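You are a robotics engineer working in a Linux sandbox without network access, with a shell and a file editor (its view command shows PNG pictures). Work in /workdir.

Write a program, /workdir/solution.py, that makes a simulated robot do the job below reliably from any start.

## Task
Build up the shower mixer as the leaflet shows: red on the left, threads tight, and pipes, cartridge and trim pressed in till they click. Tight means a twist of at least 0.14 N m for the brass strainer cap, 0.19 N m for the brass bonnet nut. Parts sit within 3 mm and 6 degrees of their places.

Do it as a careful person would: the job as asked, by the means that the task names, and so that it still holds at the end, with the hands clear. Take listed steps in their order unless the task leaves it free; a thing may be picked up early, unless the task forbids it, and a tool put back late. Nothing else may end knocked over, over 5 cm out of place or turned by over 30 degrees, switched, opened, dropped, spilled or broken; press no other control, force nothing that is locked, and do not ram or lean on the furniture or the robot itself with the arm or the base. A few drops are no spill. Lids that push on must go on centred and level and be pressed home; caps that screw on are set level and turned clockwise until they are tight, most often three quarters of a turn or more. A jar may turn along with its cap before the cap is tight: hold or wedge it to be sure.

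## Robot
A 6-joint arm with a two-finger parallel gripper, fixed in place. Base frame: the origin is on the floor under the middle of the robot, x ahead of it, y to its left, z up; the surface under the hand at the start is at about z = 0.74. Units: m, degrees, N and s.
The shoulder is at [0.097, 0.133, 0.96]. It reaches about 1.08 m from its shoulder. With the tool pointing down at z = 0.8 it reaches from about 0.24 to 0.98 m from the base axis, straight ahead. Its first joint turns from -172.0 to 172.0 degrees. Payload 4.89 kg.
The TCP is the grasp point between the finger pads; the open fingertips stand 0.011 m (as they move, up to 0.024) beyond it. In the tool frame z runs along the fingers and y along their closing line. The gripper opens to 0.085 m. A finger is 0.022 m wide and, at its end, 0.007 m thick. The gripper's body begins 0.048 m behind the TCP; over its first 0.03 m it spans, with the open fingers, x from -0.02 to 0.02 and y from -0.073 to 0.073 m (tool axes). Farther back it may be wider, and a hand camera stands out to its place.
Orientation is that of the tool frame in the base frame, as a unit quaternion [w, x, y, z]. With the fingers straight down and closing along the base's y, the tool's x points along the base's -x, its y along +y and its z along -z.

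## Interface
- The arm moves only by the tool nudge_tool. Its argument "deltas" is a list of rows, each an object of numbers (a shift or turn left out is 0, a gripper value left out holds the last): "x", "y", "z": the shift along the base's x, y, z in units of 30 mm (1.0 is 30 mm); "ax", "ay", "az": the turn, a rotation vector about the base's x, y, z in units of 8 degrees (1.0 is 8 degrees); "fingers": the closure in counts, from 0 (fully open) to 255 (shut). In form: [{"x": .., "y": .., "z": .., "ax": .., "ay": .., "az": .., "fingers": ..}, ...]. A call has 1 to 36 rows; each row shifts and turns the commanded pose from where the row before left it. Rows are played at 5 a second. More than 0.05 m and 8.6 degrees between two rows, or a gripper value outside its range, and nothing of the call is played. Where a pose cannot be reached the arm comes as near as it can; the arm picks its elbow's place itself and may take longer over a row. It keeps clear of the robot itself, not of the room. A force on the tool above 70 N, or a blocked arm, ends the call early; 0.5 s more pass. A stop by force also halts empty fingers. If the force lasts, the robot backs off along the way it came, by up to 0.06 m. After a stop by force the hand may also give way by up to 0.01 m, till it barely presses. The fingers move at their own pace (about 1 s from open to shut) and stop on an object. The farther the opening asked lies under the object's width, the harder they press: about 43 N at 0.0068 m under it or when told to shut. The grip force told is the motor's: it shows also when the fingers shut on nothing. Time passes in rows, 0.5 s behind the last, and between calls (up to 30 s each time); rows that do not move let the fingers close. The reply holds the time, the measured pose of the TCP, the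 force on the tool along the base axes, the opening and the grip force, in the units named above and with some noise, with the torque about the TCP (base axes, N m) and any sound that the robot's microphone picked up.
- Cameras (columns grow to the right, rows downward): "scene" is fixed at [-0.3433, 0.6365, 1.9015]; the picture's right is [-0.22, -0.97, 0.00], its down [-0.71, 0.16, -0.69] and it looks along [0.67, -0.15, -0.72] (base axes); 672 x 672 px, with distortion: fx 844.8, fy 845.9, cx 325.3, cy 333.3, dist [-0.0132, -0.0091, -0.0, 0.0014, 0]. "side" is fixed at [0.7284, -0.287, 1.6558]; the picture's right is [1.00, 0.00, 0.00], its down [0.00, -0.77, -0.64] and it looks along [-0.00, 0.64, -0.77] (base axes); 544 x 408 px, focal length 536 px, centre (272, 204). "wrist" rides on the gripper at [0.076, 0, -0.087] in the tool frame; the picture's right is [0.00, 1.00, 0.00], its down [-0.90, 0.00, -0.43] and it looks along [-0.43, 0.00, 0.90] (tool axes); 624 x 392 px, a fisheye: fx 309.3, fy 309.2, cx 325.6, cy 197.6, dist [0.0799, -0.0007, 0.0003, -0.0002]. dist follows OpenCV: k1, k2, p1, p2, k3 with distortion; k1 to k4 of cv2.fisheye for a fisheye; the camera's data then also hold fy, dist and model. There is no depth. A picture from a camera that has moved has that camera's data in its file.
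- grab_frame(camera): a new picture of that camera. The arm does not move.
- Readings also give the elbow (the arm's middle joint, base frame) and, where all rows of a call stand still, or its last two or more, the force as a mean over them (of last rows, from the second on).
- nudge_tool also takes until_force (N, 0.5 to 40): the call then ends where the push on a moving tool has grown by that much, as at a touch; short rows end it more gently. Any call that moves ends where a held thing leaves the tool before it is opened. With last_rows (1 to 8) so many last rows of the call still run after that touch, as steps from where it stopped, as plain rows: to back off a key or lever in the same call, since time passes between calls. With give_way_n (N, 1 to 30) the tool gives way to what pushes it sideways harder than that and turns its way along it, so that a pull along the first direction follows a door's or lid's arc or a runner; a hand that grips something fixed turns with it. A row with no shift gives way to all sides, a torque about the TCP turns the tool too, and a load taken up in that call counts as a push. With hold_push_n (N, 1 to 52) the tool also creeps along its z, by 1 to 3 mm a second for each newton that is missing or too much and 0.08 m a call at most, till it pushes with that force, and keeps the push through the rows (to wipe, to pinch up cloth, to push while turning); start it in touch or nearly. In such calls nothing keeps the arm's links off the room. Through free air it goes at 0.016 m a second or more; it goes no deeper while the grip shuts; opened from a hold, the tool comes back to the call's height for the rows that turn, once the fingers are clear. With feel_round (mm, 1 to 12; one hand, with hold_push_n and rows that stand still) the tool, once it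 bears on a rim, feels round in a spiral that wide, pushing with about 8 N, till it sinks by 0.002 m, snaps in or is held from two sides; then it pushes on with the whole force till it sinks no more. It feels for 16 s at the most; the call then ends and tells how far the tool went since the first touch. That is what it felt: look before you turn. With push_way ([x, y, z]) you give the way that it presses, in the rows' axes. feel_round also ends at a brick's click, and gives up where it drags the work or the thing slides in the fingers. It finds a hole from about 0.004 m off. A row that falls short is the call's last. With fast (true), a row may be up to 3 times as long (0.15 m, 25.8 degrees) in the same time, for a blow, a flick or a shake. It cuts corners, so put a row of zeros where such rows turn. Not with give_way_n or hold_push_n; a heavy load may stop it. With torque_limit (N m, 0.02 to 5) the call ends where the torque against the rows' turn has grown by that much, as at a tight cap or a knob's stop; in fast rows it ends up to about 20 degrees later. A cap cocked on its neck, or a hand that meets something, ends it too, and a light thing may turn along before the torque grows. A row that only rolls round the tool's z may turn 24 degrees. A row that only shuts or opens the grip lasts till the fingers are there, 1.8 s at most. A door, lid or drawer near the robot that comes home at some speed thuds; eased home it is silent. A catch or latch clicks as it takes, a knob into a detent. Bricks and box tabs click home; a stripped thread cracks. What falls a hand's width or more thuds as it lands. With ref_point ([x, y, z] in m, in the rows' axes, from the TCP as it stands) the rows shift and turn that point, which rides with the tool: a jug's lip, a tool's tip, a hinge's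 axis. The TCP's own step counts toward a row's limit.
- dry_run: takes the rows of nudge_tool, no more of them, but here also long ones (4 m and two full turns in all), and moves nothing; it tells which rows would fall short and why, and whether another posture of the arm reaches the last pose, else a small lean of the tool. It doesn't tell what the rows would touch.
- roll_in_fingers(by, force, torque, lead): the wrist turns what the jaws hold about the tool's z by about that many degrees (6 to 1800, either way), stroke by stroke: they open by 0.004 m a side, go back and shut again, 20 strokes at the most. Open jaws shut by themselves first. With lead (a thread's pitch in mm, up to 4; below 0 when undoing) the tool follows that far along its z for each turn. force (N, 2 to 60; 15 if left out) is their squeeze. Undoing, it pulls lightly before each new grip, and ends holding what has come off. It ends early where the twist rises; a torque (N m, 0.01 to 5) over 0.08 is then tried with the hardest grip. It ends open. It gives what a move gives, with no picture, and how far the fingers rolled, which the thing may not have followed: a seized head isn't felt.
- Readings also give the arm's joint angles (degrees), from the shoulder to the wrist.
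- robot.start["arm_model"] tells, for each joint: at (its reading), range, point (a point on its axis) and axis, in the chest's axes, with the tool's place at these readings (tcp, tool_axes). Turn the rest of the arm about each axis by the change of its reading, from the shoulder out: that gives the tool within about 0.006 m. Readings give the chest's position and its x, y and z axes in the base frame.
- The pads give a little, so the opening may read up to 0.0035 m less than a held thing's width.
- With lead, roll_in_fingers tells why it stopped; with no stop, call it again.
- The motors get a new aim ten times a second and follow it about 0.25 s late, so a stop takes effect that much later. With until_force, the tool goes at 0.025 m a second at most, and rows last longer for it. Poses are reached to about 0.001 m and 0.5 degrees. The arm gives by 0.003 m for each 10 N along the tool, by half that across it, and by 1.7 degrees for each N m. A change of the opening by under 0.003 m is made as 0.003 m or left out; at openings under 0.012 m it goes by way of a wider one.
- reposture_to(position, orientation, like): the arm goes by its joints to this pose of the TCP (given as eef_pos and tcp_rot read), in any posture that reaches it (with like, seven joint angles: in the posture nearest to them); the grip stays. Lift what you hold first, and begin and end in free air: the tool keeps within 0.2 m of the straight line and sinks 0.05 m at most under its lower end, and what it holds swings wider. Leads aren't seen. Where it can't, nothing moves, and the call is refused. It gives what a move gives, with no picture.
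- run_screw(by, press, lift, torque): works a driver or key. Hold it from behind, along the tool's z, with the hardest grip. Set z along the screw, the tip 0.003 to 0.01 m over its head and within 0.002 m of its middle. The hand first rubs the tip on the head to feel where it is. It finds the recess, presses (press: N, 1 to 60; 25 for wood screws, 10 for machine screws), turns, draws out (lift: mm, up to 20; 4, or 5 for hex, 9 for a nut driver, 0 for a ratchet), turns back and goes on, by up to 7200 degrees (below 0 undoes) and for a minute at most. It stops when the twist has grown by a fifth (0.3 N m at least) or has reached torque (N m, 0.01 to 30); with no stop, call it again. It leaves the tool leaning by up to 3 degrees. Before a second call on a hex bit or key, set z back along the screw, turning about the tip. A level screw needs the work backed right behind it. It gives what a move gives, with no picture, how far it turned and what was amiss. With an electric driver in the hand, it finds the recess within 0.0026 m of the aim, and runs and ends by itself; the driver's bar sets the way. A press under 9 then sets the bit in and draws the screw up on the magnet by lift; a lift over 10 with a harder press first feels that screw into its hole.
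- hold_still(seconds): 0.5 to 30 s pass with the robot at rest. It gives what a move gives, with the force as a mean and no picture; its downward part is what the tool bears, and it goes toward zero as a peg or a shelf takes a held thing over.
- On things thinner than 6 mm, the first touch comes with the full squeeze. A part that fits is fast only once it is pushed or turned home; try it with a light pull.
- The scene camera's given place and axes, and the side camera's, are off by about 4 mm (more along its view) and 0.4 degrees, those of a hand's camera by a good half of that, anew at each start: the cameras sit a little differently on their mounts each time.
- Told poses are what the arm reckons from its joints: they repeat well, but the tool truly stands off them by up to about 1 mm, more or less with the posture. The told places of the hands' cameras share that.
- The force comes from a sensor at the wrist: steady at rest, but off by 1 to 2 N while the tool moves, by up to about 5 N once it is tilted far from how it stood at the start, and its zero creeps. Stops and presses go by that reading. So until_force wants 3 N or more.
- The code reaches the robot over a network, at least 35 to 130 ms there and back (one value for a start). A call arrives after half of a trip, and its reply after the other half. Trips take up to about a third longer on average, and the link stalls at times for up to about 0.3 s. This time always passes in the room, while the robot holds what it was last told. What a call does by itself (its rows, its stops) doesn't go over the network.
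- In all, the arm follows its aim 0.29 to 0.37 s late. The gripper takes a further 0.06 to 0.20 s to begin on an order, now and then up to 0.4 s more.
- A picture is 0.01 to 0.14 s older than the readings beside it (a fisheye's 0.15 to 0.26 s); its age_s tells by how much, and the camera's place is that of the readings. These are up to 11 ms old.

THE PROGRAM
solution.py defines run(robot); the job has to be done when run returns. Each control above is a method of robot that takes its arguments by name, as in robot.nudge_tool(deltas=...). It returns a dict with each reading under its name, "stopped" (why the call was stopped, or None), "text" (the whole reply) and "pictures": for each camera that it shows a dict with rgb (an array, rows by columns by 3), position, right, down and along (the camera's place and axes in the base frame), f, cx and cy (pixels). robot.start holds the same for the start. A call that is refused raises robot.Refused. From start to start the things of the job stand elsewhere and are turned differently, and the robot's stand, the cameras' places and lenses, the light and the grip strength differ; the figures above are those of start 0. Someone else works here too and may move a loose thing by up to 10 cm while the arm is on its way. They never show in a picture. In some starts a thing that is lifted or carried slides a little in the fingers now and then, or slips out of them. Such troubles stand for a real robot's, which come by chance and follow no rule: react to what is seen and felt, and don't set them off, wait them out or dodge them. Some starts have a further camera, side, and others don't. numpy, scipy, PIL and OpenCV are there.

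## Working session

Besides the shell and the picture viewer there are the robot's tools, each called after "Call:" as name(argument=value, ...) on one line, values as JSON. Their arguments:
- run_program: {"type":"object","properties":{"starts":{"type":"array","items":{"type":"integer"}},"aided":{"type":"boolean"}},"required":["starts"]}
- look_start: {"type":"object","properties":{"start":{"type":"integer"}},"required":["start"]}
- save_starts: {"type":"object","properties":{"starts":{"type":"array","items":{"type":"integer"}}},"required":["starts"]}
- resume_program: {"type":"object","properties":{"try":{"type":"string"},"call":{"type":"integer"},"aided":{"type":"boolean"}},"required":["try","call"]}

Start 0 reads:
time: 0.0
eef_pos: [0.5606, 0.0005, 1.0268]
tcp_rot: [0.0, 0.0, 1.0, 0.0]
ft_force: [0.0, 0.0, 0.0]
moment: [0.0, 0.0, 0.0]
opening: 0.0853
grasp_force: 0.0
joint angles: [-15.5, 1.1, 0.0, 106.2, 107.3, 90.0, -15.4]
elbow: [0.069, 0.0051, 1.3849]
chest position: [-0.0001, -0.0, 0.9602]
chest axes: [[1.0, 0.0, 0.0], [0.0, 1.0, 0.0], [0.0, 0.0, 1.0]]
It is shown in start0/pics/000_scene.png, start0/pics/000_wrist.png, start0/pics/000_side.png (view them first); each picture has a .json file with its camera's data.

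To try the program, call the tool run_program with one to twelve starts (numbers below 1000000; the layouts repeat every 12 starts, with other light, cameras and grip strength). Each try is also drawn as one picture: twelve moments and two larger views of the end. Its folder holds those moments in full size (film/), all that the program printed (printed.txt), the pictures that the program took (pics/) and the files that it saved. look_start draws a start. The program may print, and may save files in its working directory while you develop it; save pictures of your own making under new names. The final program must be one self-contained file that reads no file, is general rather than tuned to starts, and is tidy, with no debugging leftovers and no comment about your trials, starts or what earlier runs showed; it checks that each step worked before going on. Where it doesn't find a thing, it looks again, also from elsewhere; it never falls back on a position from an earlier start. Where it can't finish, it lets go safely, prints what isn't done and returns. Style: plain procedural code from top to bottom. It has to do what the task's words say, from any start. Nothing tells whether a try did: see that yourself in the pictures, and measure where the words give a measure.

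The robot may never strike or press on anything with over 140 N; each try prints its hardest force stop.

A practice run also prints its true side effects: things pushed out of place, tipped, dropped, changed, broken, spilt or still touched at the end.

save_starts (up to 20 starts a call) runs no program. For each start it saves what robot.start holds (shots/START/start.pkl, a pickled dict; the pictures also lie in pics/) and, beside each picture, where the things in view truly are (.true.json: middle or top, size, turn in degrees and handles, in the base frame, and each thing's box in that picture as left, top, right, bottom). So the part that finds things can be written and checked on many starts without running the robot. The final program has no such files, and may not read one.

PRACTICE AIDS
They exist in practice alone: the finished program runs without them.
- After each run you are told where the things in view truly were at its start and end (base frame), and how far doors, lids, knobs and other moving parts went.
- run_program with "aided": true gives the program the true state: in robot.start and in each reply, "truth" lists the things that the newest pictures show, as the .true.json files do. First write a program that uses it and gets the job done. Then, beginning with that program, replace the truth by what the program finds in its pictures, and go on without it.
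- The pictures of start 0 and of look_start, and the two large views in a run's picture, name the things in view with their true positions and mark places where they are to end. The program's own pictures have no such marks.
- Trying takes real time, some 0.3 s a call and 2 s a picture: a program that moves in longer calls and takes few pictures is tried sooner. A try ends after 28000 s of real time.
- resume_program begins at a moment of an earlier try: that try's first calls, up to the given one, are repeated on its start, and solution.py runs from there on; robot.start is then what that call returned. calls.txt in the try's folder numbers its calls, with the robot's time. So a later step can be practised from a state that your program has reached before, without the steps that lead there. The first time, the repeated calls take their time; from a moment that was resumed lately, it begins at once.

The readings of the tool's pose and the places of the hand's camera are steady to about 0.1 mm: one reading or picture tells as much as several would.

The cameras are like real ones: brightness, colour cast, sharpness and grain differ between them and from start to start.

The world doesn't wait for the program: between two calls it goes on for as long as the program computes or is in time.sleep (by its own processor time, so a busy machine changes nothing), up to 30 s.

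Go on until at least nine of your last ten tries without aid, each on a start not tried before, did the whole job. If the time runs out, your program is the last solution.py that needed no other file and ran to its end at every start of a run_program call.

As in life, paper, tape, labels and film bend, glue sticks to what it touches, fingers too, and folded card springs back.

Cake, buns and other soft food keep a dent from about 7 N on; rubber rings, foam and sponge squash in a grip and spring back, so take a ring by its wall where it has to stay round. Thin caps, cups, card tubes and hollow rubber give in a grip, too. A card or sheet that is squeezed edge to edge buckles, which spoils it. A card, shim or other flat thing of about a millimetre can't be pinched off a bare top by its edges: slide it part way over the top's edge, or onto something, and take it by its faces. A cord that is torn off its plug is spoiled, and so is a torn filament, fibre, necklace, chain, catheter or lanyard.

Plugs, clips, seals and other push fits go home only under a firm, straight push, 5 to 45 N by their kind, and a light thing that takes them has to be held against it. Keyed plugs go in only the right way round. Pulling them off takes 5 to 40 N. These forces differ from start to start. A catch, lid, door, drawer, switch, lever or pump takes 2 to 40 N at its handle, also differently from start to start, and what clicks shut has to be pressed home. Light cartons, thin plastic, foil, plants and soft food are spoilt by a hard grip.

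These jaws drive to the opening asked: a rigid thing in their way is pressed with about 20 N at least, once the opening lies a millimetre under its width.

```bash
cd /workdir; ls -laR . | head -50; cat start0/pics/*.json; nproc; free -g; python3 -c "import cv2, scipy, numpy; print(cv2.__version__, scipy.__version__, numpy.__version__)"
```

```text
.:
total 16
drwxr-xr-x  4 agent agent 4096 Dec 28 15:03 .
drwxr-xr-x 22 root  root  4096 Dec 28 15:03 ..
drwxr-xr-x  2 agent agent 4096 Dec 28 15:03 pics
drwxr-xr-x  3 agent agent 4096 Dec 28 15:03 start0

./pics:
total 8
drwxr-xr-x 2 agent agent 4096 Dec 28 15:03 .
drwxr-xr-x 4 agent agent 4096 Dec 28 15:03 ..

./start0:
total 12
drwxr-xr-x 3 agent agent 4096 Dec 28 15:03 .
drwxr-xr-x 4 agent agent 4096 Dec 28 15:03 ..
drwxr-xr-x 2 agent agent 4096 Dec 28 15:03 pics

./start0/pics:
total 1260
drwxr-xr-x 2 agent agent   4096 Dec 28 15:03 .
drwxr-xr-x 3 agent agent   4096 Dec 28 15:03 ..
-rw-r--r-- 1 agent agent    276 Jan  1  1970 000_scene.json
-rw-r--r-- 1 agent agent 596418 Jan  1  1970 000_scene.png
-rw-r--r-- 1 agent agent    194 Jan  1  1970 000_side.json
-rw-r--r-- 1 agent agent 340424 Jan  1  1970 000_side.png
-rw-r--r-- 1 agent agent    268 Jan  1  1970 000_wrist.json
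-rw-r--r-- 1 agent agent 325452 Jan  1  1970 000_wrist.png
{"position": [-0.3433, 0.6365, 1.9015], "right": [-0.2221, -0.975, 0.0], "down": [-0.7064, 0.1609, -0.6893], "along": [0.6721, -0.1531, -0.7245], "f": 844.8, "cx": 325.3, "cy": 333.3, "fy": 845.9, "dist": [-0.0132, -0.0091, -0.0, 0.0014, 0], "model": "radial", "age_s": 0.049}{"position": [0.7284, -0.287, 1.6558], "right": [1.0, 0.0022, 0.0], "down": [0.0017, -0.7669, -0.6417], "along": [-0.0014, 0.6417, -0.7669], "f": 535.5, "cx": 272.0, "cy": 204.0, "age_s": 0.046}{"position": [0.4849, 0.0012, 1.1144], "right": [0.0, 1.0, 0.0012], "down": [0.9023, -0.0006, 0.4312], "along": [0.4312, 0.001, -0.9023], "f": 309.3, "cx": 325.6, "cy": 197.6, "fy": 309.2, "dist": [0.0799, -0.0007, 0.0003, -0.0002], "model": "fisheye", "age_s": 0.192}2
               total        used        free      shared  buff/cache   available
Mem:               3           0           3           0           0           3
Swap:              0           0           0
4.12.0 1.16.1 2.3.5
```

View /workdir/start0/pics/000_scene.png

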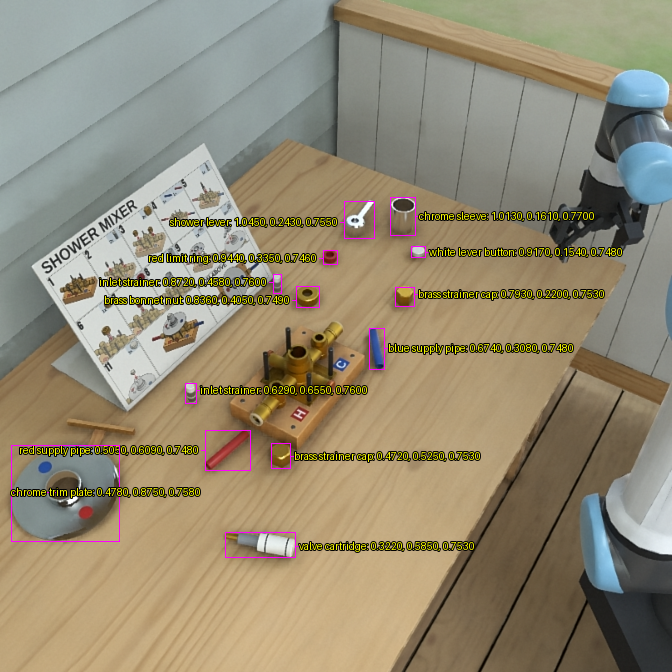

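View /workdir/start0/pics/000_wrist.png

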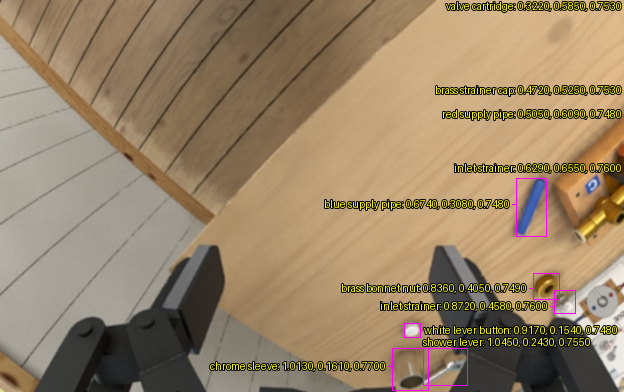

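View /workdir/start0/pics/000_side.png

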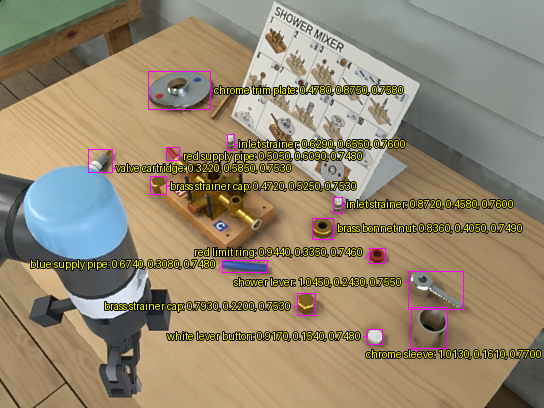

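Call:
save_starts(starts=[0,1,2,3,4,5,6,7,8,9,10,11])

```text
shots/0: start.pkl, pics/000_scene.true.json, pics/000_wrist.true.json, pics/000_side.true.json
shots/1: start.pkl, pics/000_scene.true.json, pics/000_wrist.true.json, pics/000_side.true.json
shots/2: start.pkl, pics/000_scene.true.json, pics/000_wrist.true.json, pics/000_side.true.json
shots/3: start.pkl, pics/000_scene.true.json, pics/000_wrist.true.json, pics/000_side.true.json
shots/4: start.pkl, pics/000_scene.true.json, pics/000_wrist.true.json, pics/000_side.true.json
shots/5: start.pkl, pics/000_scene.true.json, pics/000_wrist.true.json, pics/000_side.true.json
shots/6: start.pkl, pics/000_scene.true.json, pics/000_wrist.true.json, pics/000_side.true.json
shots/7: start.pkl, pics/000_scene.true.json, pics/000_wrist.true.json, pics/000_side.true.json
shots/8: start.pkl, pics/000_scene.true.json, pics/000_wrist.true.json, pics/000_side.true.json
shots/9: start.pkl, pics/000_scene.true.json, pics/000_wrist.true.json, pics/000_side.true.json
shots/10: start.pkl, pics/000_scene.true.json, pics/000_wrist.true.json, pics/000_side.true.json
shots/11: start.pkl, pics/000_scene.true.json, pics/000_wrist.true.json, pics/000_side.true.json
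```

```bash
cd /workdir; ls -R shots | head -40; cat shots/0/pics/*scene*.true.json
```

```text
shots:
0
1
10
11
2
3
4
5
6
7
8
9

shots/0:
pics
start.pkl

shots/0/pics:
000_scene.json
000_scene.png
000_scene.true.json
000_side.json
000_side.png
000_side.true.json
000_wrist.json
000_wrist.png
000_wrist.true.json

shots/1:
pics
start.pkl

shots/1/pics:
000_scene.json
000_scene.png
000_scene.true.json
000_side.json
000_side.png
000_side.true.json
{"time_s": 0.0, "things": [{"name": "inlet strainer", "centre": [0.629, 0.655, 0.76], "size": [0.015, 0.015, 0.04], "yaw": -142.0, "tilt": 0, "foot_top_z": [0.74, 0.78], "box": [185, 383, 196, 403]}, {"name": "inlet strainer", "centre": [0.872, 0.458, 0.76], "size": [0.015, 0.015, 0.04], "yaw": 33.0, "tilt": 0, "foot_top_z": [0.74, 0.78], "box": [273, 274, 281, 293]}, {"name": "red limit ring", "centre": [0.944, 0.335, 0.746], "size": [0.03, 0.03, 0.012], "yaw": -66.0, "tilt": 0, "foot_top_z": [0.74, 0.752], "box": [323, 250, 337, 264]}, {"name": "chrome sleeve", "centre": [1.013, 0.161, 0.77], "size": [0.05, 0.05, 0.06], "yaw": -12.0, "tilt": 0, "foot_top_z": [0.74, 0.8], "box": [390, 197, 415, 235]}, {"name": "red supply pipe", "centre": [0.505, 0.609, 0.748], "size": [0.015, 0.015, 0.09], "yaw": -143.0, "tilt": 90, "foot_top_z": [0.74, 0.755], "box": [205, 430, 250, 470]}, {"name": "brass strainer cap", "centre": [0.472, 0.525, 0.753], "size": [0.033, 0.035, 0.026], "yaw": -36.0, "tilt": 0, "foot_top_z": [0.74, 0.766], "box": [271, 443, 290, 468]}, {"name": "blue supply pipe", "centre": [0.674, 0.308, 0.748], "size": [0.015, 0.015, 0.09], "yaw": -96.0, "tilt": 90, "foot_top_z": [0.74, 0.755], "box": [369, 328, 384, 369]}, {"name": "brass strainer cap", "centre": [0.793, 0.22, 0.753], "size": [0.033, 0.035, 0.026], "yaw": -72.0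, "tilt": 0, "foot_top_z": [0.74, 0.766], "box": [395, 287, 414, 306]}, {"name": "valve cartridge", "centre": [0.322, 0.585, 0.753], "size": [0.027, 0.031, 0.106], "yaw": -24.0, "tilt": 90, "foot_top_z": [0.737, 0.769], "box": [225, 532, 295, 557]}, {"name": "brass bonnet nut", "centre": [0.836, 0.405, 0.749], "size": [0.044, 0.044, 0.018], "yaw": -102.0, "tilt": 0, "foot_top_z": [0.74, 0.758], "box": [296, 286, 319, 307]}, {"name": "chrome trim plate", "centre": [0.478, 0.875, 0.758], "size": [0.17, 0.17, 0.02], "yaw": 33.0, "tilt": 5, "foot_top_z": [0.737, 0.778], "box": [11, 445, 119, 541]}, {"name": "shower lever", "centre": [1.045, 0.243, 0.755], "size": [0.042, 0.106, 0.03], "yaw": 51.0, "tilt": 0, "foot_top_z": [0.74, 0.77], "box": [344, 201, 374, 238]}, {"name": "white lever button", "centre": [0.917, 0.154, 0.748], "size": [0.026, 0.026, 0.016], "yaw": -174.0, "tilt": 0, "foot_top_z": [0.74, 0.756], "box": [411, 246, 425, 257]}]}
```

```bash
cd /workdir; python3 -c "
import pickle, json, numpy as np
s=pickle.load(open('shots/0/start.pkl','rb'))
for k,v in s.items():
    if k=='pictures':
        for c,p in v.items(): print(c,{a:(b.shape if hasattr(b,'shape') and a=='rgb' else b) for a,b in p.items()})
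    else: print(k,v)
for i in range(12):
    s=pickle.load(open(f'shots/{i}/start.pkl','rb'))
    print(i,s['eef_pos'],s['tcp_rot'],s['joint angles'],s['chest position'],list(s['pictures']), s['pictures']['scene']['position'], s['pictures']['scene']['along'], s['pictures'].get('side',{}).get('position'))
"
python3 -c "
from PIL import Image
for k in range(3):
    W=Image.new('RGB',(672*2,672*2))
    for j in range(4):
        W.paste(Image.open(f'/workdir/shots/{k*4+j}/pics/000_scene.png'),(672*(j%2),672*(j//2)))
    W.save(f'/workdir/pics/scenes{k}.png')
"
```

```text
stopped None
text time: 0.0
eef_pos: [0.5606, 0.0005, 1.0268]
tcp_rot: [0.0, 0.0, 1.0, 0.0]
ft_force: [0.0, 0.0, 0.0]
moment: [0.0, 0.0, 0.0]
opening: 0.0853
grasp_force: 0.0
joint angles: [-15.5, 1.1, 0.0, 106.2, 107.3, 90.0, -15.4]
elbow: [0.069, 0.0051, 1.3849]
chest position: [-0.0001, -0.0, 0.9602]
chest axes: [[1.0, 0.0, 0.0], [0.0, 1.0, 0.0], [0.0, 0.0, 1.0]]
time 0.0
eef_pos [0.5606, 0.0005, 1.0268]
tcp_rot [0.0, 0.0, 1.0, 0.0]
ft_force [0.0, 0.0, 0.0]
moment [0.0, 0.0, 0.0]
opening 0.0853
grasp_force 0.0
joint angles [-15.5, 1.1, 0.0, 106.2, 107.3, 90.0, -15.4]
elbow [0.069, 0.0051, 1.3849]
chest position [-0.0001, -0.0, 0.9602]
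chest axes [[1.0, 0.0, 0.0], [0.0, 1.0, 0.0], [0.0, 0.0, 1.0]]
scene {'position': array([-0.3433,  0.6365,  1.9015]), 'right': array([-0.2221, -0.975 ,  0.    ]), 'down': array([-0.7064,  0.1609, -0.6893]), 'along': array([ 0.6721, -0.1531, -0.7245]), 'f': 844.8, 'cx': 325.3, 'cy': 333.3, 'fy': 845.9, 'dist': array([-0.0132, -0.0091, -0.    ,  0.0014,  0.    ]), 'model': 'radial', 'age_s': 0.049, 'rgb': (672, 672, 3)}
wrist {'position': array([0.4849, 0.0012, 1.1144]), 'right': array([0.    , 1.    , 0.0012]), 'down': array([ 9.023e-01, -6.000e-04,  4.312e-01]), 'along': array([ 0.4312,  0.001 , -0.9023]), 'f': 309.3, 'cx': 325.6, 'cy': 197.6, 'fy': 309.2, 'dist': array([ 0.0799, -0.0007,  0.0003, -0.0002]), 'model': 'fisheye', 'age_s': 0.192, 'rgb': (392, 624, 3)}
side {'position': array([ 0.7284, -0.287 ,  1.6558]), 'right': array([1.    , 0.0022, 0.    ]), 'down': array([ 0.0017, -0.7669, -0.6417]), 'along': array([-0.0014,  0.6417, -0.7669]), 'f': 535.5, 'cx': 272.0, 'cy': 204.0, 'age_s': 0.046, 'rgb': (408, 544, 3)}
arm_model {'at': [-15.46, 1.06, 0.0, 106.2, 107.28, 90.0, -15.44], 'range': [[-170.0, 170.0], [-95.0, 112.0], [0.0, 0.0], [2.0, 164.0], [-66.0, 273.0], [-170.0, 170.0], [-175.0, 175.0]], 'point': [[0.06, 0.0, 0.0], [0.0968, 0.133, 0.0], [0.0968, 0.133, 0.0], [0.0695, 0.0046, 0.4249], [0.4303, -0.0951, 0.3086], [0.4641, 0.0273, 0.3086], [0.5605, 0.0006, 0.2086]], 'axis': [[0.0, 0.0, 1.0], [0.2665, 0.9638, 0.0], [0.0, 0.0, 0.0], [0.2665, 0.9638, 0.0], [-0.2665, -0.9638, 0.0], [-0.9638, 0.2665, -0.0003], [0.0003, -0.0001, -1.0]], 'slides': [False, False, False, False, False, False, False], 'tcp': [0.5606, 0.0006, 0.0666], 'tool_axes': [[-1.0, 0.0002, -0.0003], [0.0002, 1.0, -0.0001], [0.0003, -0.0001, -1.0]]}
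0 [0.5606, 0.0005, 1.0268] [0.0, 0.0, 1.0, 0.0] [-15.5, 1.1, 0.0, 106.2, 107.3, 90.0, -15.4] [-0.0001, -0.0, 0.9602] ['scene', 'wrist', 'side'] [-0.3433  0.6365  1.9015] [ 0.6721 -0.1531 -0.7245] [ 0.7284 -0.287   1.6558]
1 [0.4233, 0.4829, 1.1029] [0.0, 0.0, 1.0, 0.0] [40.2, 13.4, 0.0, 80.8, 94.2, 90.0, 40.2] [-0.0001, -0.0, 0.9601] ['scene', 'wrist', 'side'] [-0.192   0.7048  1.4492] [ 0.7259 -0.271  -0.6322] [ 0.533  -0.3382  1.4492]
2 [0.2753, 0.3433, 1.0962] [0.0, 0.0, 1.0, 0.0] [38.6, -14.8, 0.0, 109.5, 94.8, 90.0, 38.6] [0.0001, 0.0001, 0.9601] ['scene', 'wrist', 'side'] [ 0.655  -0.6415  1.6789] [-0.0874  0.7865 -0.6114] [-0.2805  0.6891  1.5205]
3 [0.4156, 0.277, 1.1333] [0.0, -0.001, 1.0, 0.0] [20.6, -8.3, 0.0, 99.1, 90.8, 90.0, 20.5] [-0.0002, -0.0001, 0.9599] ['scene', 'wrist', 'side'] [0.6367 0.0261 1.7139] [-0.1264  0.4573 -0.8803] [-0.1861  0.7962  1.6751]
4 [0.2916, 0.5745, 1.0909] [0.0, -0.001, 1.0, 0.0] [55.5, 15.6, 0.0, 79.6, 95.3, 90.1, 55.5] [0.0003, 0.0002, 0.96] ['scene', 'wrist', 'side'] [0.6645 0.0078 1.7361] [-0.1756  0.4469 -0.8772] [-0.3705  0.5763  1.4224]
5 [0.3492, 0.3634, 1.096] [0.0, 0.0, 1.0, 0.0] [34.7, -6.0, 0.0, 102.6, 96.5, 90.0, 34.7] [-0.0001, -0.0001, 0.9602] ['scene', 'wrist', 'side'] [-0.4482  0.6769  1.4733] [ 0.8087 -0.1084 -0.5782] [ 0.8933 -0.2934  1.4732]
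6 [0.5498, 0.2717, 1.0537] [0.0, 0.0, 1.0, 0.0] [15.2, 8.2, 0.0, 94.2, 102.5, 90.0, 15.2] [0.0, 0.0001, 0.96] ['scene', 'wrist', 'side'] [ 0.9642 -0.2535  1.4479] [-0.3956  0.6393 -0.6594] [-0.5313  0.7327  1.7505]
7 [-0.0316, 0.4906, 1.1154] [0.0, 0.0, 1.0, 0.0] [85.0, -1.4, 0.0, 95.4, 94.1, 90.0, 85.0] [0.0, -0.0, 0.9598] ['scene', 'wrist', 'side'] [0.9082 0.3314 1.5339] [-0.6318  0.3284 -0.7022] [-0.7672  0.4034  1.7471]
8 [0.4371, 0.3324, 1.1331] [0.0, 0.0, 1.0, 0.001] [25.9, -1.0, 0.0, 92.4, 91.5, 90.0, 25.9] [0.0001, -0.0, 0.96] ['scene', 'wrist', 'side'] [-0.3381  0.8013  1.9381] [ 0.5584 -0.238  -0.7947] [ 0.8681 -0.5119  1.8284]
9 [0.4608, 0.2359, 1.0323] [0.0, 0.0, 1.0, 0.0] [13.7, -4.2, 0.0, 110.4, 106.2, 90.0, 13.7] [0.0, -0.0001, 0.96] ['scene', 'wrist', 'side'] [ 0.9072 -0.779   1.5824] [-0.1805  0.7975 -0.5757] [-0.1888  0.4091  1.4091]
10 [0.4201, 0.4554, 1.0862] [0.0, 0.0, 1.0, 0.001] [38.3, 10.3, 0.0, 87.0, 97.4, 90.0, 38.3] [-0.0, -0.0001, 0.9597] ['scene', 'wrist', 'side'] [-0.5346  0.7888  1.8042] [ 0.6845 -0.2149 -0.6966] [ 0.7767 -0.2309  1.5801]
11 [0.5526, 0.0979, 1.0933] [0.0, 0.0, 1.0, 0.001] [-4.3, -0.7, 0.0, 98.0, 97.2, 89.9, -4.3] [-0.0001, 0.0001, 0.9599] ['scene', 'wrist', 'side'] [-0.0684  0.634   1.7074] [ 0.5413 -0.1508 -0.8272] [ 0.9683 -0.1548  1.47  ]
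```

View /workdir/pics/scenes0.png

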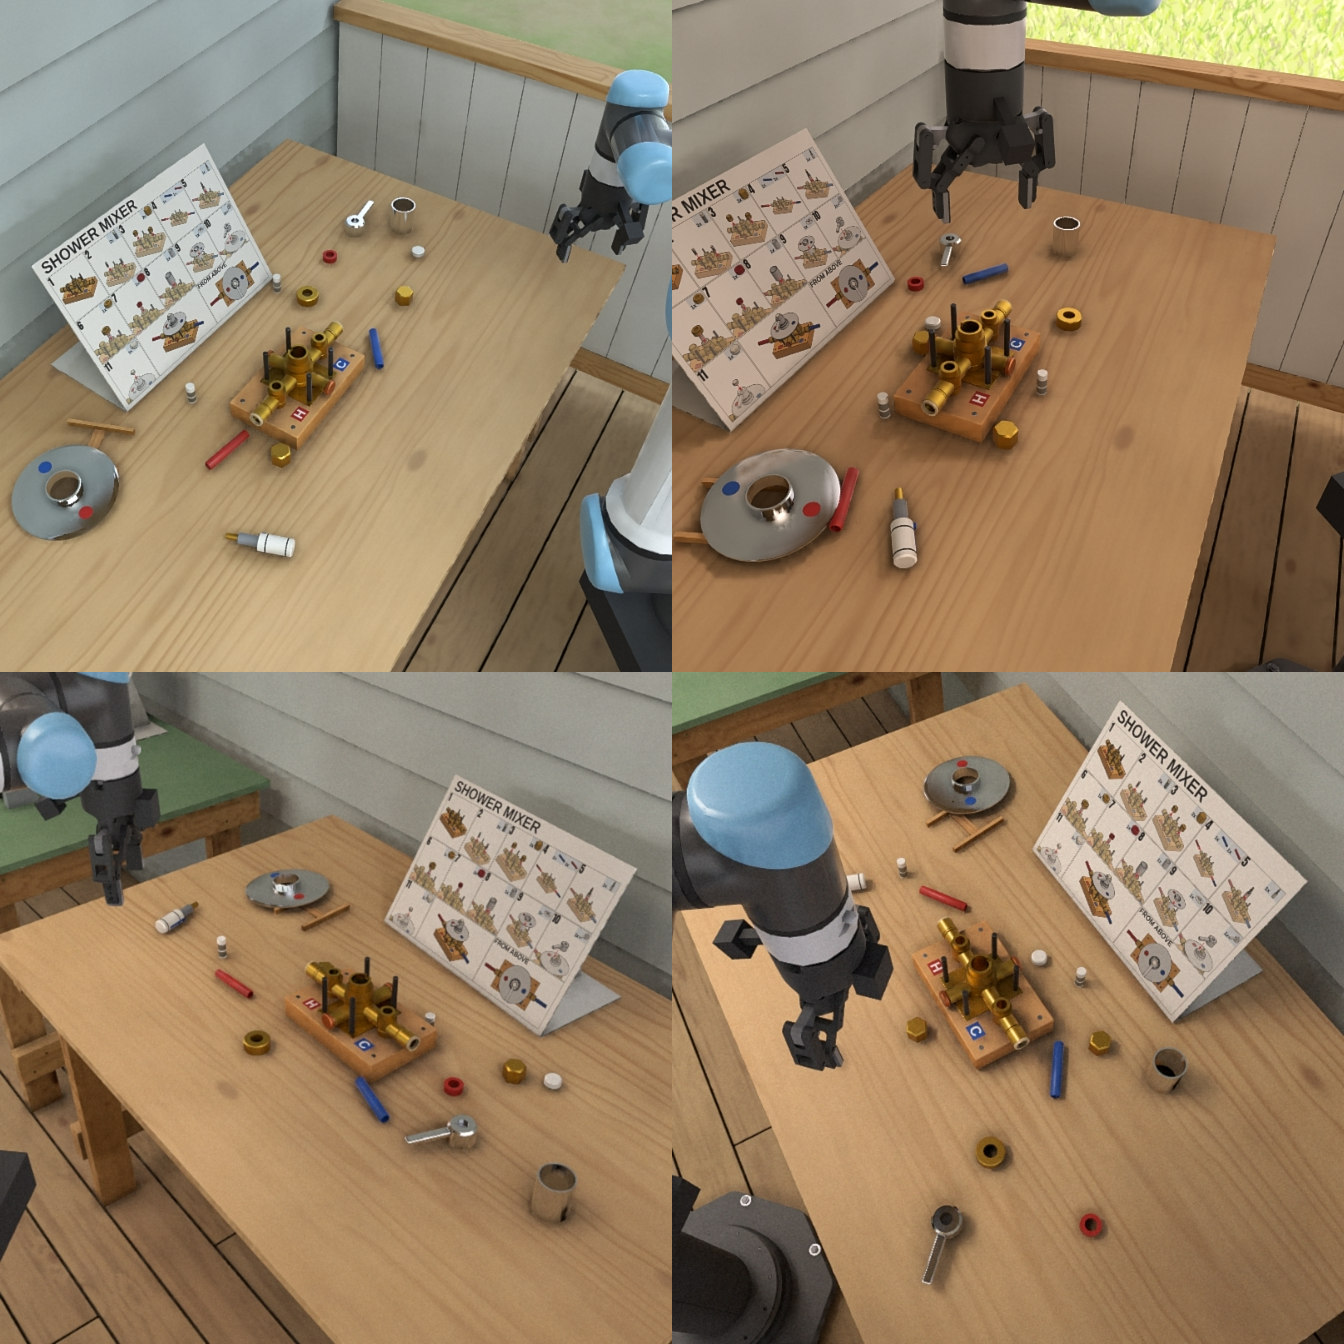

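View /workdir/pics/scenes1.png

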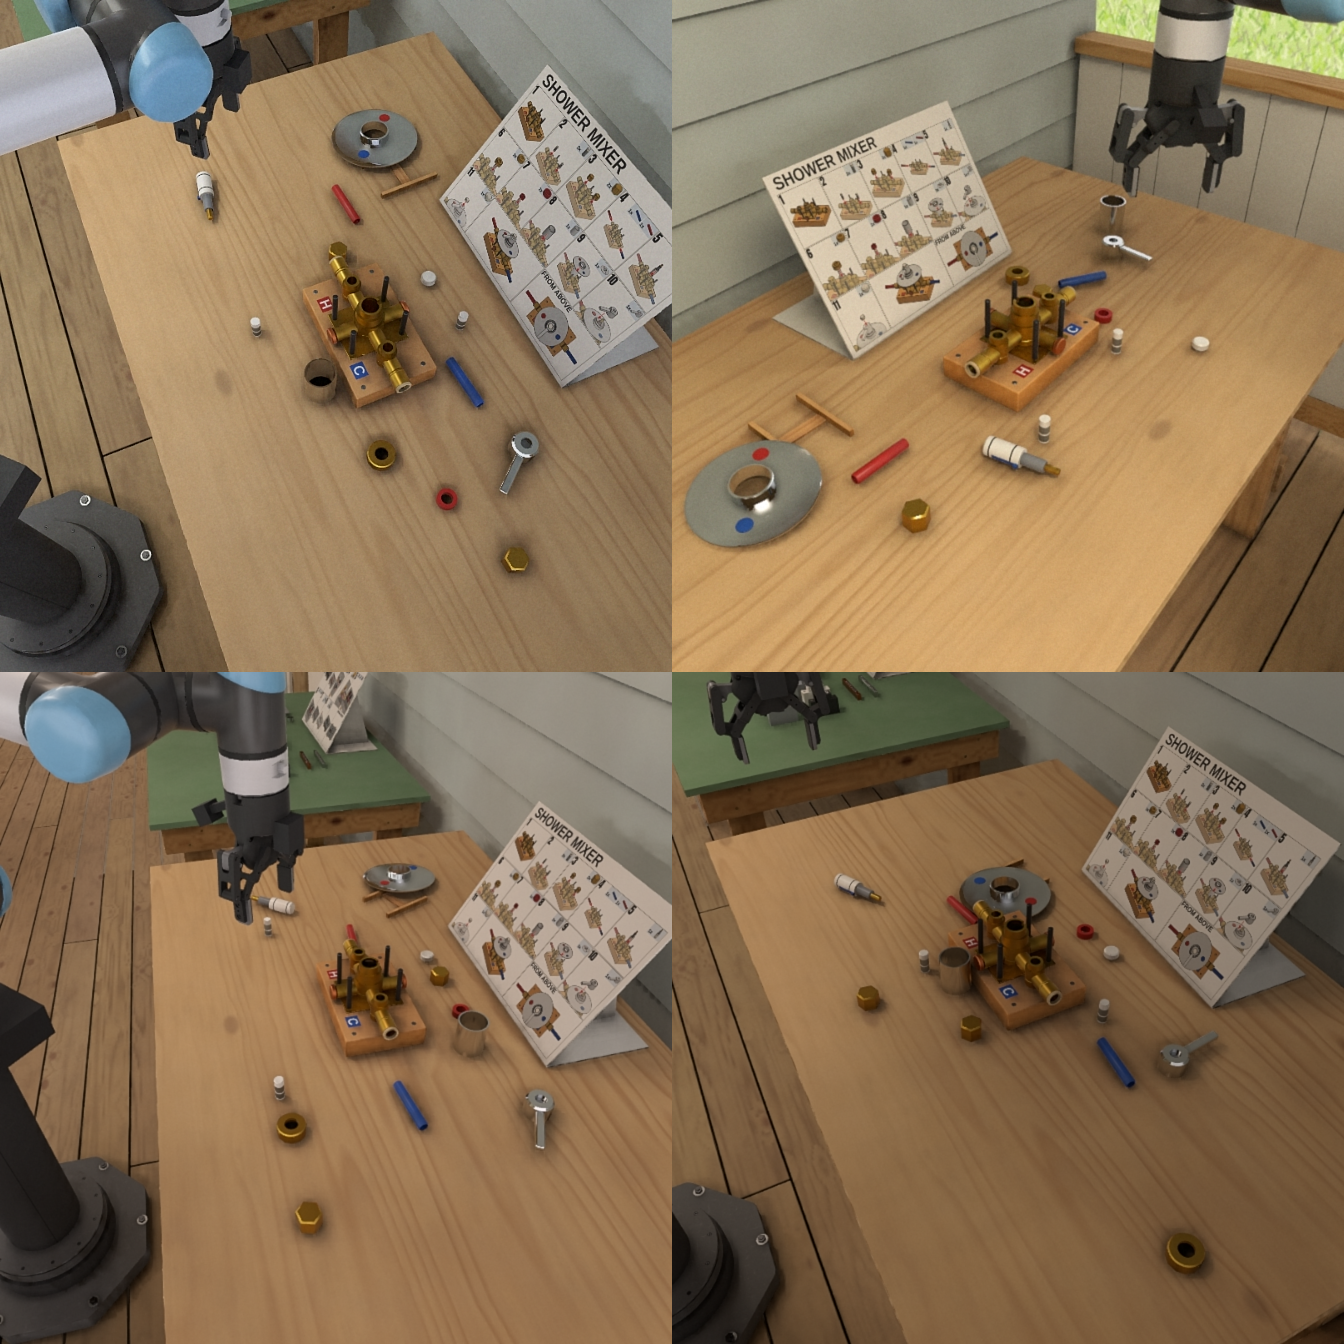

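View /workdir/pics/scenes2.png

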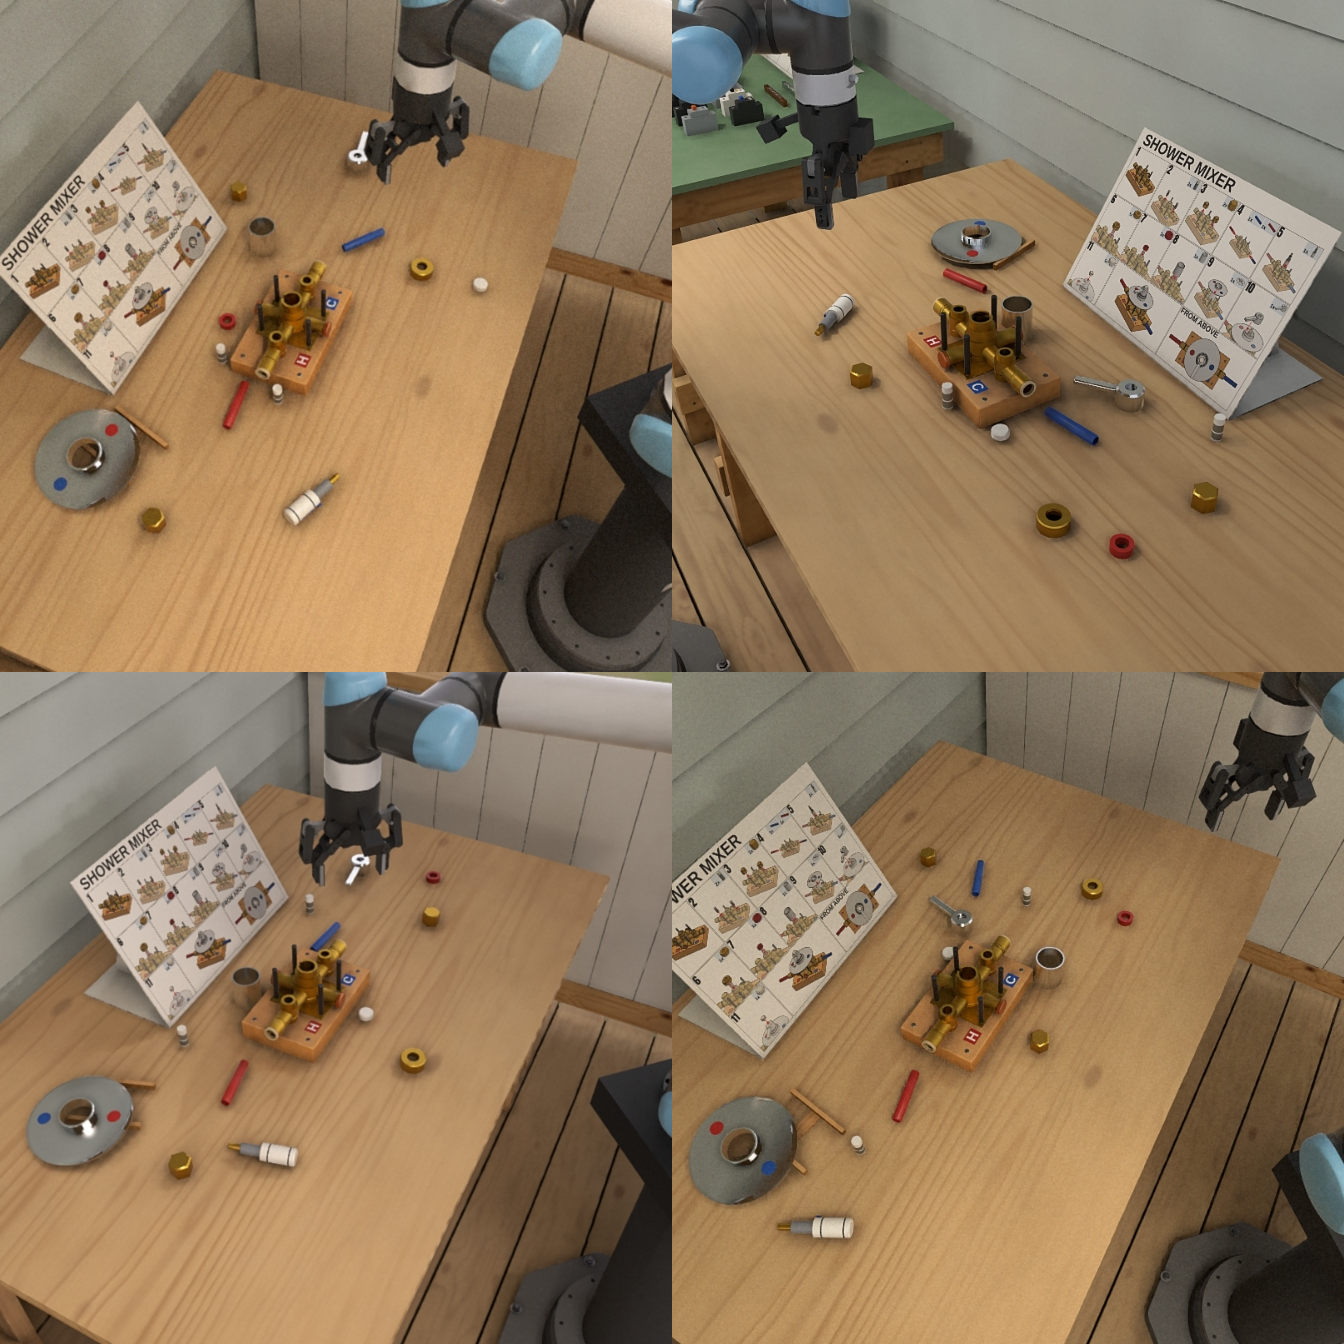

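```bash
cd /workdir; python3 -c "
import json, numpy as np
from collections import defaultdict
D=defaultdict(list)
for i in range(12):
    seen={}
    for c in ['scene','side','wrist']:
        t=json.load(open(f'shots/{i}/pics/000_{c}.true.json'))
        for k in t:
            if k not in('time_s','things'): print(k,t[k])
        for o in t['things']: seen[(o['name'],tuple(o['centre']))]=o
    for o in seen.values(): D[o['name']].append((i,o))
for n,l in D.items():
    print(n,set(tuple(o['size']) for i,o in l), set(k for i,o in l for k in o))
    print('   ',' | '.join(f\"{i}:{o['centre'][0]:.2f},{o['centre'][1]:.2f},{o['centre'][2]:.3f} r{np.hypot(*o['centre'][:2]):.2f} y{o['yaw']:.0f} t{o['tilt']}\" for i,o in l))
"
```

```text
inlet strainer {(0.015, 0.015, 0.04)} {'yaw', 'tilt', 'centre', 'box', 'size', 'foot_top_z', 'name'}
    0:0.63,0.66,0.760 r0.91 y-142 t0 | 0:0.87,0.46,0.760 r0.98 y33 t0 | 1:0.51,0.61,0.760 r0.79 y45 t0 | 1:0.48,0.38,0.760 r0.61 y93 t0 | 2:0.31,0.69,0.760 r0.75 y116 t0 | 2:0.69,0.51,0.760 r0.85 y-26 t0 | 3:0.26,0.74,0.760 r0.79 y-57 t0 | 3:0.62,0.61,0.760 r0.86 y131 t0 | 4:0.36,0.48,0.760 r0.60 y13 t0 | 4:0.68,0.62,0.760 r0.91 y165 t0 | 5:0.32,0.50,0.760 r0.59 y-96 t0 | 5:0.50,0.35,0.760 r0.61 y-18 t0 | 6:0.32,0.57,0.760 r0.65 y151 t0 | 6:0.59,0.21,0.760 r0.63 y114 t0 | 7:0.07,0.63,0.760 r0.64 y39 t0 | 7:0.30,0.83,0.760 r0.89 y51 t0 | 8:0.50,0.64,0.760 r0.81 y-19 t0 | 8:0.39,0.58,0.760 r0.69 y112 t0 | 9:0.61,0.20,0.760 r0.65 y104 t0 | 9:1.00,0.22,0.760 r1.02 y129 t0 | 10:0.49,0.73,0.760 r0.88 y-93 t0 | 10:0.77,0.42,0.760 r0.88 y102 t0 | 11:0.36,0.73,0.760 r0.82 y-135 t0 | 11:0.79,0.33,0.760 r0.85 y36 t0
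red limit ring {(0.03, 0.03, 0.012)} {'yaw', 'tilt', 'centre', 'box', 'size', 'foot_top_z', 'name'}
    0:0.94,0.34,0.746 r1.00 y-66 t0 | 1:0.81,0.48,0.746 r0.94 y100 t0 | 2:0.73,0.38,0.746 r0.82 y-46 t0 | 3:0.71,0.23,0.746 r0.75 y-165 t0 | 4:0.74,0.32,0.746 r0.81 y8 t0 | 5:0.59,0.35,0.746 r0.69 y-144 t0 | 6:0.76,0.54,0.746 r0.93 y-63 t0 | 7:0.11,0.92,0.746 r0.93 y-144 t0 | 8:0.57,0.60,0.746 r0.83 y31 t0 | 9:0.89,-0.01,0.746 r0.89 y172 t0 | 10:0.80,0.14,0.746 r0.81 y-120 t0 | 11:0.69,0.16,0.746 r0.71 y154 t0
chrome sleeve {(0.05, 0.05, 0.06)} {'yaw', 'tilt', 'centre', 'box', 'size', 'foot_top_z', 'name'}
    0:1.01,0.16,0.770 r1.03 y-12 t0 | 1:0.83,0.17,0.770 r0.85 y147 t0 | 2:0.85,0.16,0.770 r0.87 y170 t0 | 3:0.77,0.47,0.770 r0.91 y119 t0 | 4:0.50,0.42,0.770 r0.66 y54 t0 | 5:0.91,0.26,0.770 r0.94 y15 t0 | 6:0.80,0.47,0.770 r0.93 y-128 t0 | 7:0.13,0.66,0.770 r0.68 y179 t0 | 8:0.72,0.47,0.770 r0.86 y144 t0 | 9:0.68,0.40,0.770 r0.79 y-18 t0 | 10:0.56,0.60,0.770 r0.82 y-51 t0 | 11:0.60,0.35,0.770 r0.69 y-4 t0
red supply pipe {(0.015, 0.015, 0.09)} {'yaw', 'tilt', 'centre', 'box', 'size', 'foot_top_z', 'name'}
    0:0.51,0.61,0.748 r0.79 y-143 t90 | 1:0.38,0.69,0.748 r0.79 y-115 t90 | 2:0.35,0.60,0.748 r0.69 y-130 t90 | 3:0.35,0.71,0.748 r0.79 y-101 t90 | 4:0.41,0.79,0.748 r0.89 y-132 t90 | 5:0.30,0.72,0.748 r0.78 y-138 t90 | 6:0.48,0.64,0.748 r0.80 y-142 t90 | 7:-0.04,0.76,0.748 r0.76 y96 t90 | 8:0.40,0.65,0.748 r0.76 y-130 t90 | 9:0.55,0.54,0.748 r0.77 y-115 t90 | 10:0.37,0.67,0.748 r0.76 y-124 t90 | 11:0.43,0.64,0.748 r0.78 y-121 t90
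brass strainer cap {(0.033, 0.035, 0.026)} {'yaw', 'tilt', 'centre', 'box', 'size', 'foot_top_z', 'name'}
    0:0.47,0.53,0.753 r0.71 y-36 t0 | 0:0.79,0.22,0.753 r0.82 y-72 t0 | 1:0.64,0.51,0.753 r0.82 y119 t0 | 1:0.40,0.46,0.753 r0.61 y153 t0 | 2:0.50,0.64,0.753 r0.81 y40 t0 | 2:0.82,0.42,0.753 r0.92 y-38 t0 | 3:0.39,0.45,0.753 r0.59 y135 t0 | 3:0.67,0.50,0.753 r0.84 y-180 t0 | 4:0.43,0.67,0.753 r0.80 y-47 t0 | 4:0.85,0.27,0.753 r0.90 y-71 t0 | 5:0.19,0.68,0.753 r0.71 y10 t0 | 5:0.66,0.44,0.753 r0.79 y4 t0 | 6:0.69,0.61,0.753 r0.92 y50 t0 | 6:0.74,0.06,0.753 r0.75 y-122 t0 | 7:0.10,0.52,0.753 r0.53 y170 t0 | 7:0.24,0.64,0.753 r0.68 y123 t0 | 8:0.26,0.83,0.753 r0.87 y-89 t0 | 8:0.88,0.47,0.753 r0.99 y75 t0 | 9:0.47,0.23,0.753 r0.53 y128 t0 | 9:0.99,0.09,0.753 r0.99 y-3 t0 | 10:0.23,0.78,0.753 r0.81 y62 t0 | 10:0.67,0.20,0.753 r0.70 y-73 t0 | 11:0.47,0.41,0.753 r0.62 y-48 t0 | 11:0.95,0.49,0.753 r1.07 y-50 t0
blue supply pipe {(0.015, 0.015, 0.09)} {'yaw', 'tilt', 'centre', 'box', 'size', 'foot_top_z', 'name'}
    0:0.67,0.31,0.748 r0.74 y-96 t90 | 1:0.79,0.35,0.748 r0.87 y-171 t90 | 2:0.61,0.34,0.748 r0.69 y-151 t90 | 3:0.61,0.44,0.748 r0.76 y-171 t90 | 4:0.71,0.52,0.748 r0.88 y-131 t90 | 5:0.71,0.36,0.748 r0.79 y-166 t90 | 6:0.77,0.30,0.748 r0.83 y-128 t90 | 7:0.39,0.80,0.748 r0.89 y-95 t90 | 8:0.66,0.29,0.748 r0.72 y-173 t90 | 9:0.80,0.19,0.748 r0.82 y-122 t90 | 10:0.68,0.41,0.748 r0.79 y-140 t90 | 11:0.87,0.41,0.748 r0.96 y-112 t90
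valve cartridge {(0.027, 0.031, 0.106)} {'yaw', 'tilt', 'centre', 'box', 'size', 'foot_top_z', 'name'}
    0:0.32,0.58,0.753 r0.67 y-24 t90 | 1:0.31,0.63,0.753 r0.70 y-100 t90 | 2:0.20,0.80,0.753 r0.82 y-28 t90 | 3:0.15,0.68,0.753 r0.70 y117 t90 | 4:0.16,0.70,0.753 r0.72 y-146 t90 | 5:0.27,0.54,0.753 r0.61 y144 t90 | 6:0.26,0.66,0.753 r0.71 y94 t90 | 7:-0.18,0.60,0.753 r0.63 y-62 t90 | 8:0.19,0.59,0.753 r0.62 y-159 t90 | 9:0.37,0.37,0.753 r0.52 y173 t90 | 10:0.22,0.66,0.753 r0.70 y-30 t90 | 11:0.26,0.81,0.753 r0.85 y-16 t90
brass bonnet nut {(0.044, 0.044, 0.018)} {'yaw', 'tilt', 'centre', 'box', 'size', 'foot_top_z', 'name'}
    0:0.84,0.41,0.749 r0.93 y-102 t0 | 1:0.61,0.27,0.749 r0.67 y139 t0 | 2:0.41,0.44,0.749 r0.61 y-67 t0 | 3:0.55,0.29,0.749 r0.62 y169 t0 | 4:0.63,0.35,0.749 r0.72 y-72 t0 | 5:0.73,0.47,0.749 r0.87 y-136 t0 | 6:0.64,0.17,0.749 r0.66 y67 t0 | 7:0.67,0.71,0.749 r0.98 y26 t0 | 8:0.55,0.23,0.749 r0.59 y118 t0 | 9:0.80,0.01,0.749 r0.80 y55 t0 | 10:0.33,0.37,0.749 r0.49 y-162 t0 | 11:0.78,0.19,0.749 r0.80 y43 t0
chrome trim plate {(0.17, 0.17, 0.02)} {'yaw', 'tilt', 'centre', 'box', 'size', 'foot_top_z', 'name'}
    0:0.48,0.88,0.758 r1.00 y33 t5 | 1:0.40,0.78,0.763 r0.88 y53 t1 | 2:0.39,0.93,0.758 r1.01 y123 t5 | 3:0.31,0.99,0.759 r1.03 y-65 t6 | 4:0.40,0.96,0.757 r1.04 y-92 t5 | 5:0.26,0.89,0.757 r0.92 y176 t5 | 6:0.45,0.92,0.759 r1.02 y80 t6 | 7:-0.04,0.84,0.763 r0.85 y-151 t0 | 8:0.40,0.90,0.761 r0.98 y118 t7 | 9:0.54,0.67,0.762 r0.86 y97 t0 | 10:0.37,0.92,0.759 r0.99 y70 t6 | 11:0.41,0.91,0.759 r0.99 y-140 t6
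shower lever {(0.042, 0.106, 0.03)} {'yaw', 'tilt', 'centre', 'box', 'size', 'foot_top_z', 'name'}
    0:1.04,0.24,0.755 r1.07 y51 t0 | 1:0.87,0.40,0.755 r0.96 y-116 t0 | 2:0.71,0.26,0.755 r0.76 y-66 t0 | 3:0.52,0.15,0.755 r0.54 y-1 t0 | 4:0.82,0.41,0.755 r0.92 y-9 t0 | 5:0.78,0.26,0.755 r0.82 y-51 t0 | 6:0.95,0.36,0.755 r1.02 y17 t0 | 7:0.43,0.90,0.755 r1.00 y-173 t0 | 8:0.89,0.19,0.755 r0.91 y53 t0 | 9:0.84,0.28,0.755 r0.88 y-98 t0 | 10:0.85,0.29,0.755 r0.90 y-127 t0 | 11:0.79,0.48,0.755 r0.93 y121 t0
white lever button {(0.026, 0.026, 0.016)} {'yaw', 'tilt', 'centre', 'box', 'size', 'foot_top_z', 'name'}
    0:0.92,0.15,0.748 r0.93 y-174 t0 | 1:0.68,0.48,0.748 r0.84 y-59 t0 | 2:0.88,0.40,0.748 r0.96 y32 t0 | 3:0.54,0.63,0.748 r0.83 y21 t0 | 4:0.60,0.68,0.748 r0.91 y-59 t0 | 5:0.49,0.22,0.748 r0.54 y32 t0 | 6:0.64,0.66,0.748 r0.92 y-167 t0 | 7:0.18,0.93,0.748 r0.95 y87 t0 | 8:0.47,0.14,0.748 r0.49 y-36 t0 | 9:0.70,0.15,0.748 r0.72 y-140 t0 | 10:0.45,0.41,0.748 r0.61 y-163 t0 | 11:0.70,0.51,0.748 r0.86 y62 t0
```

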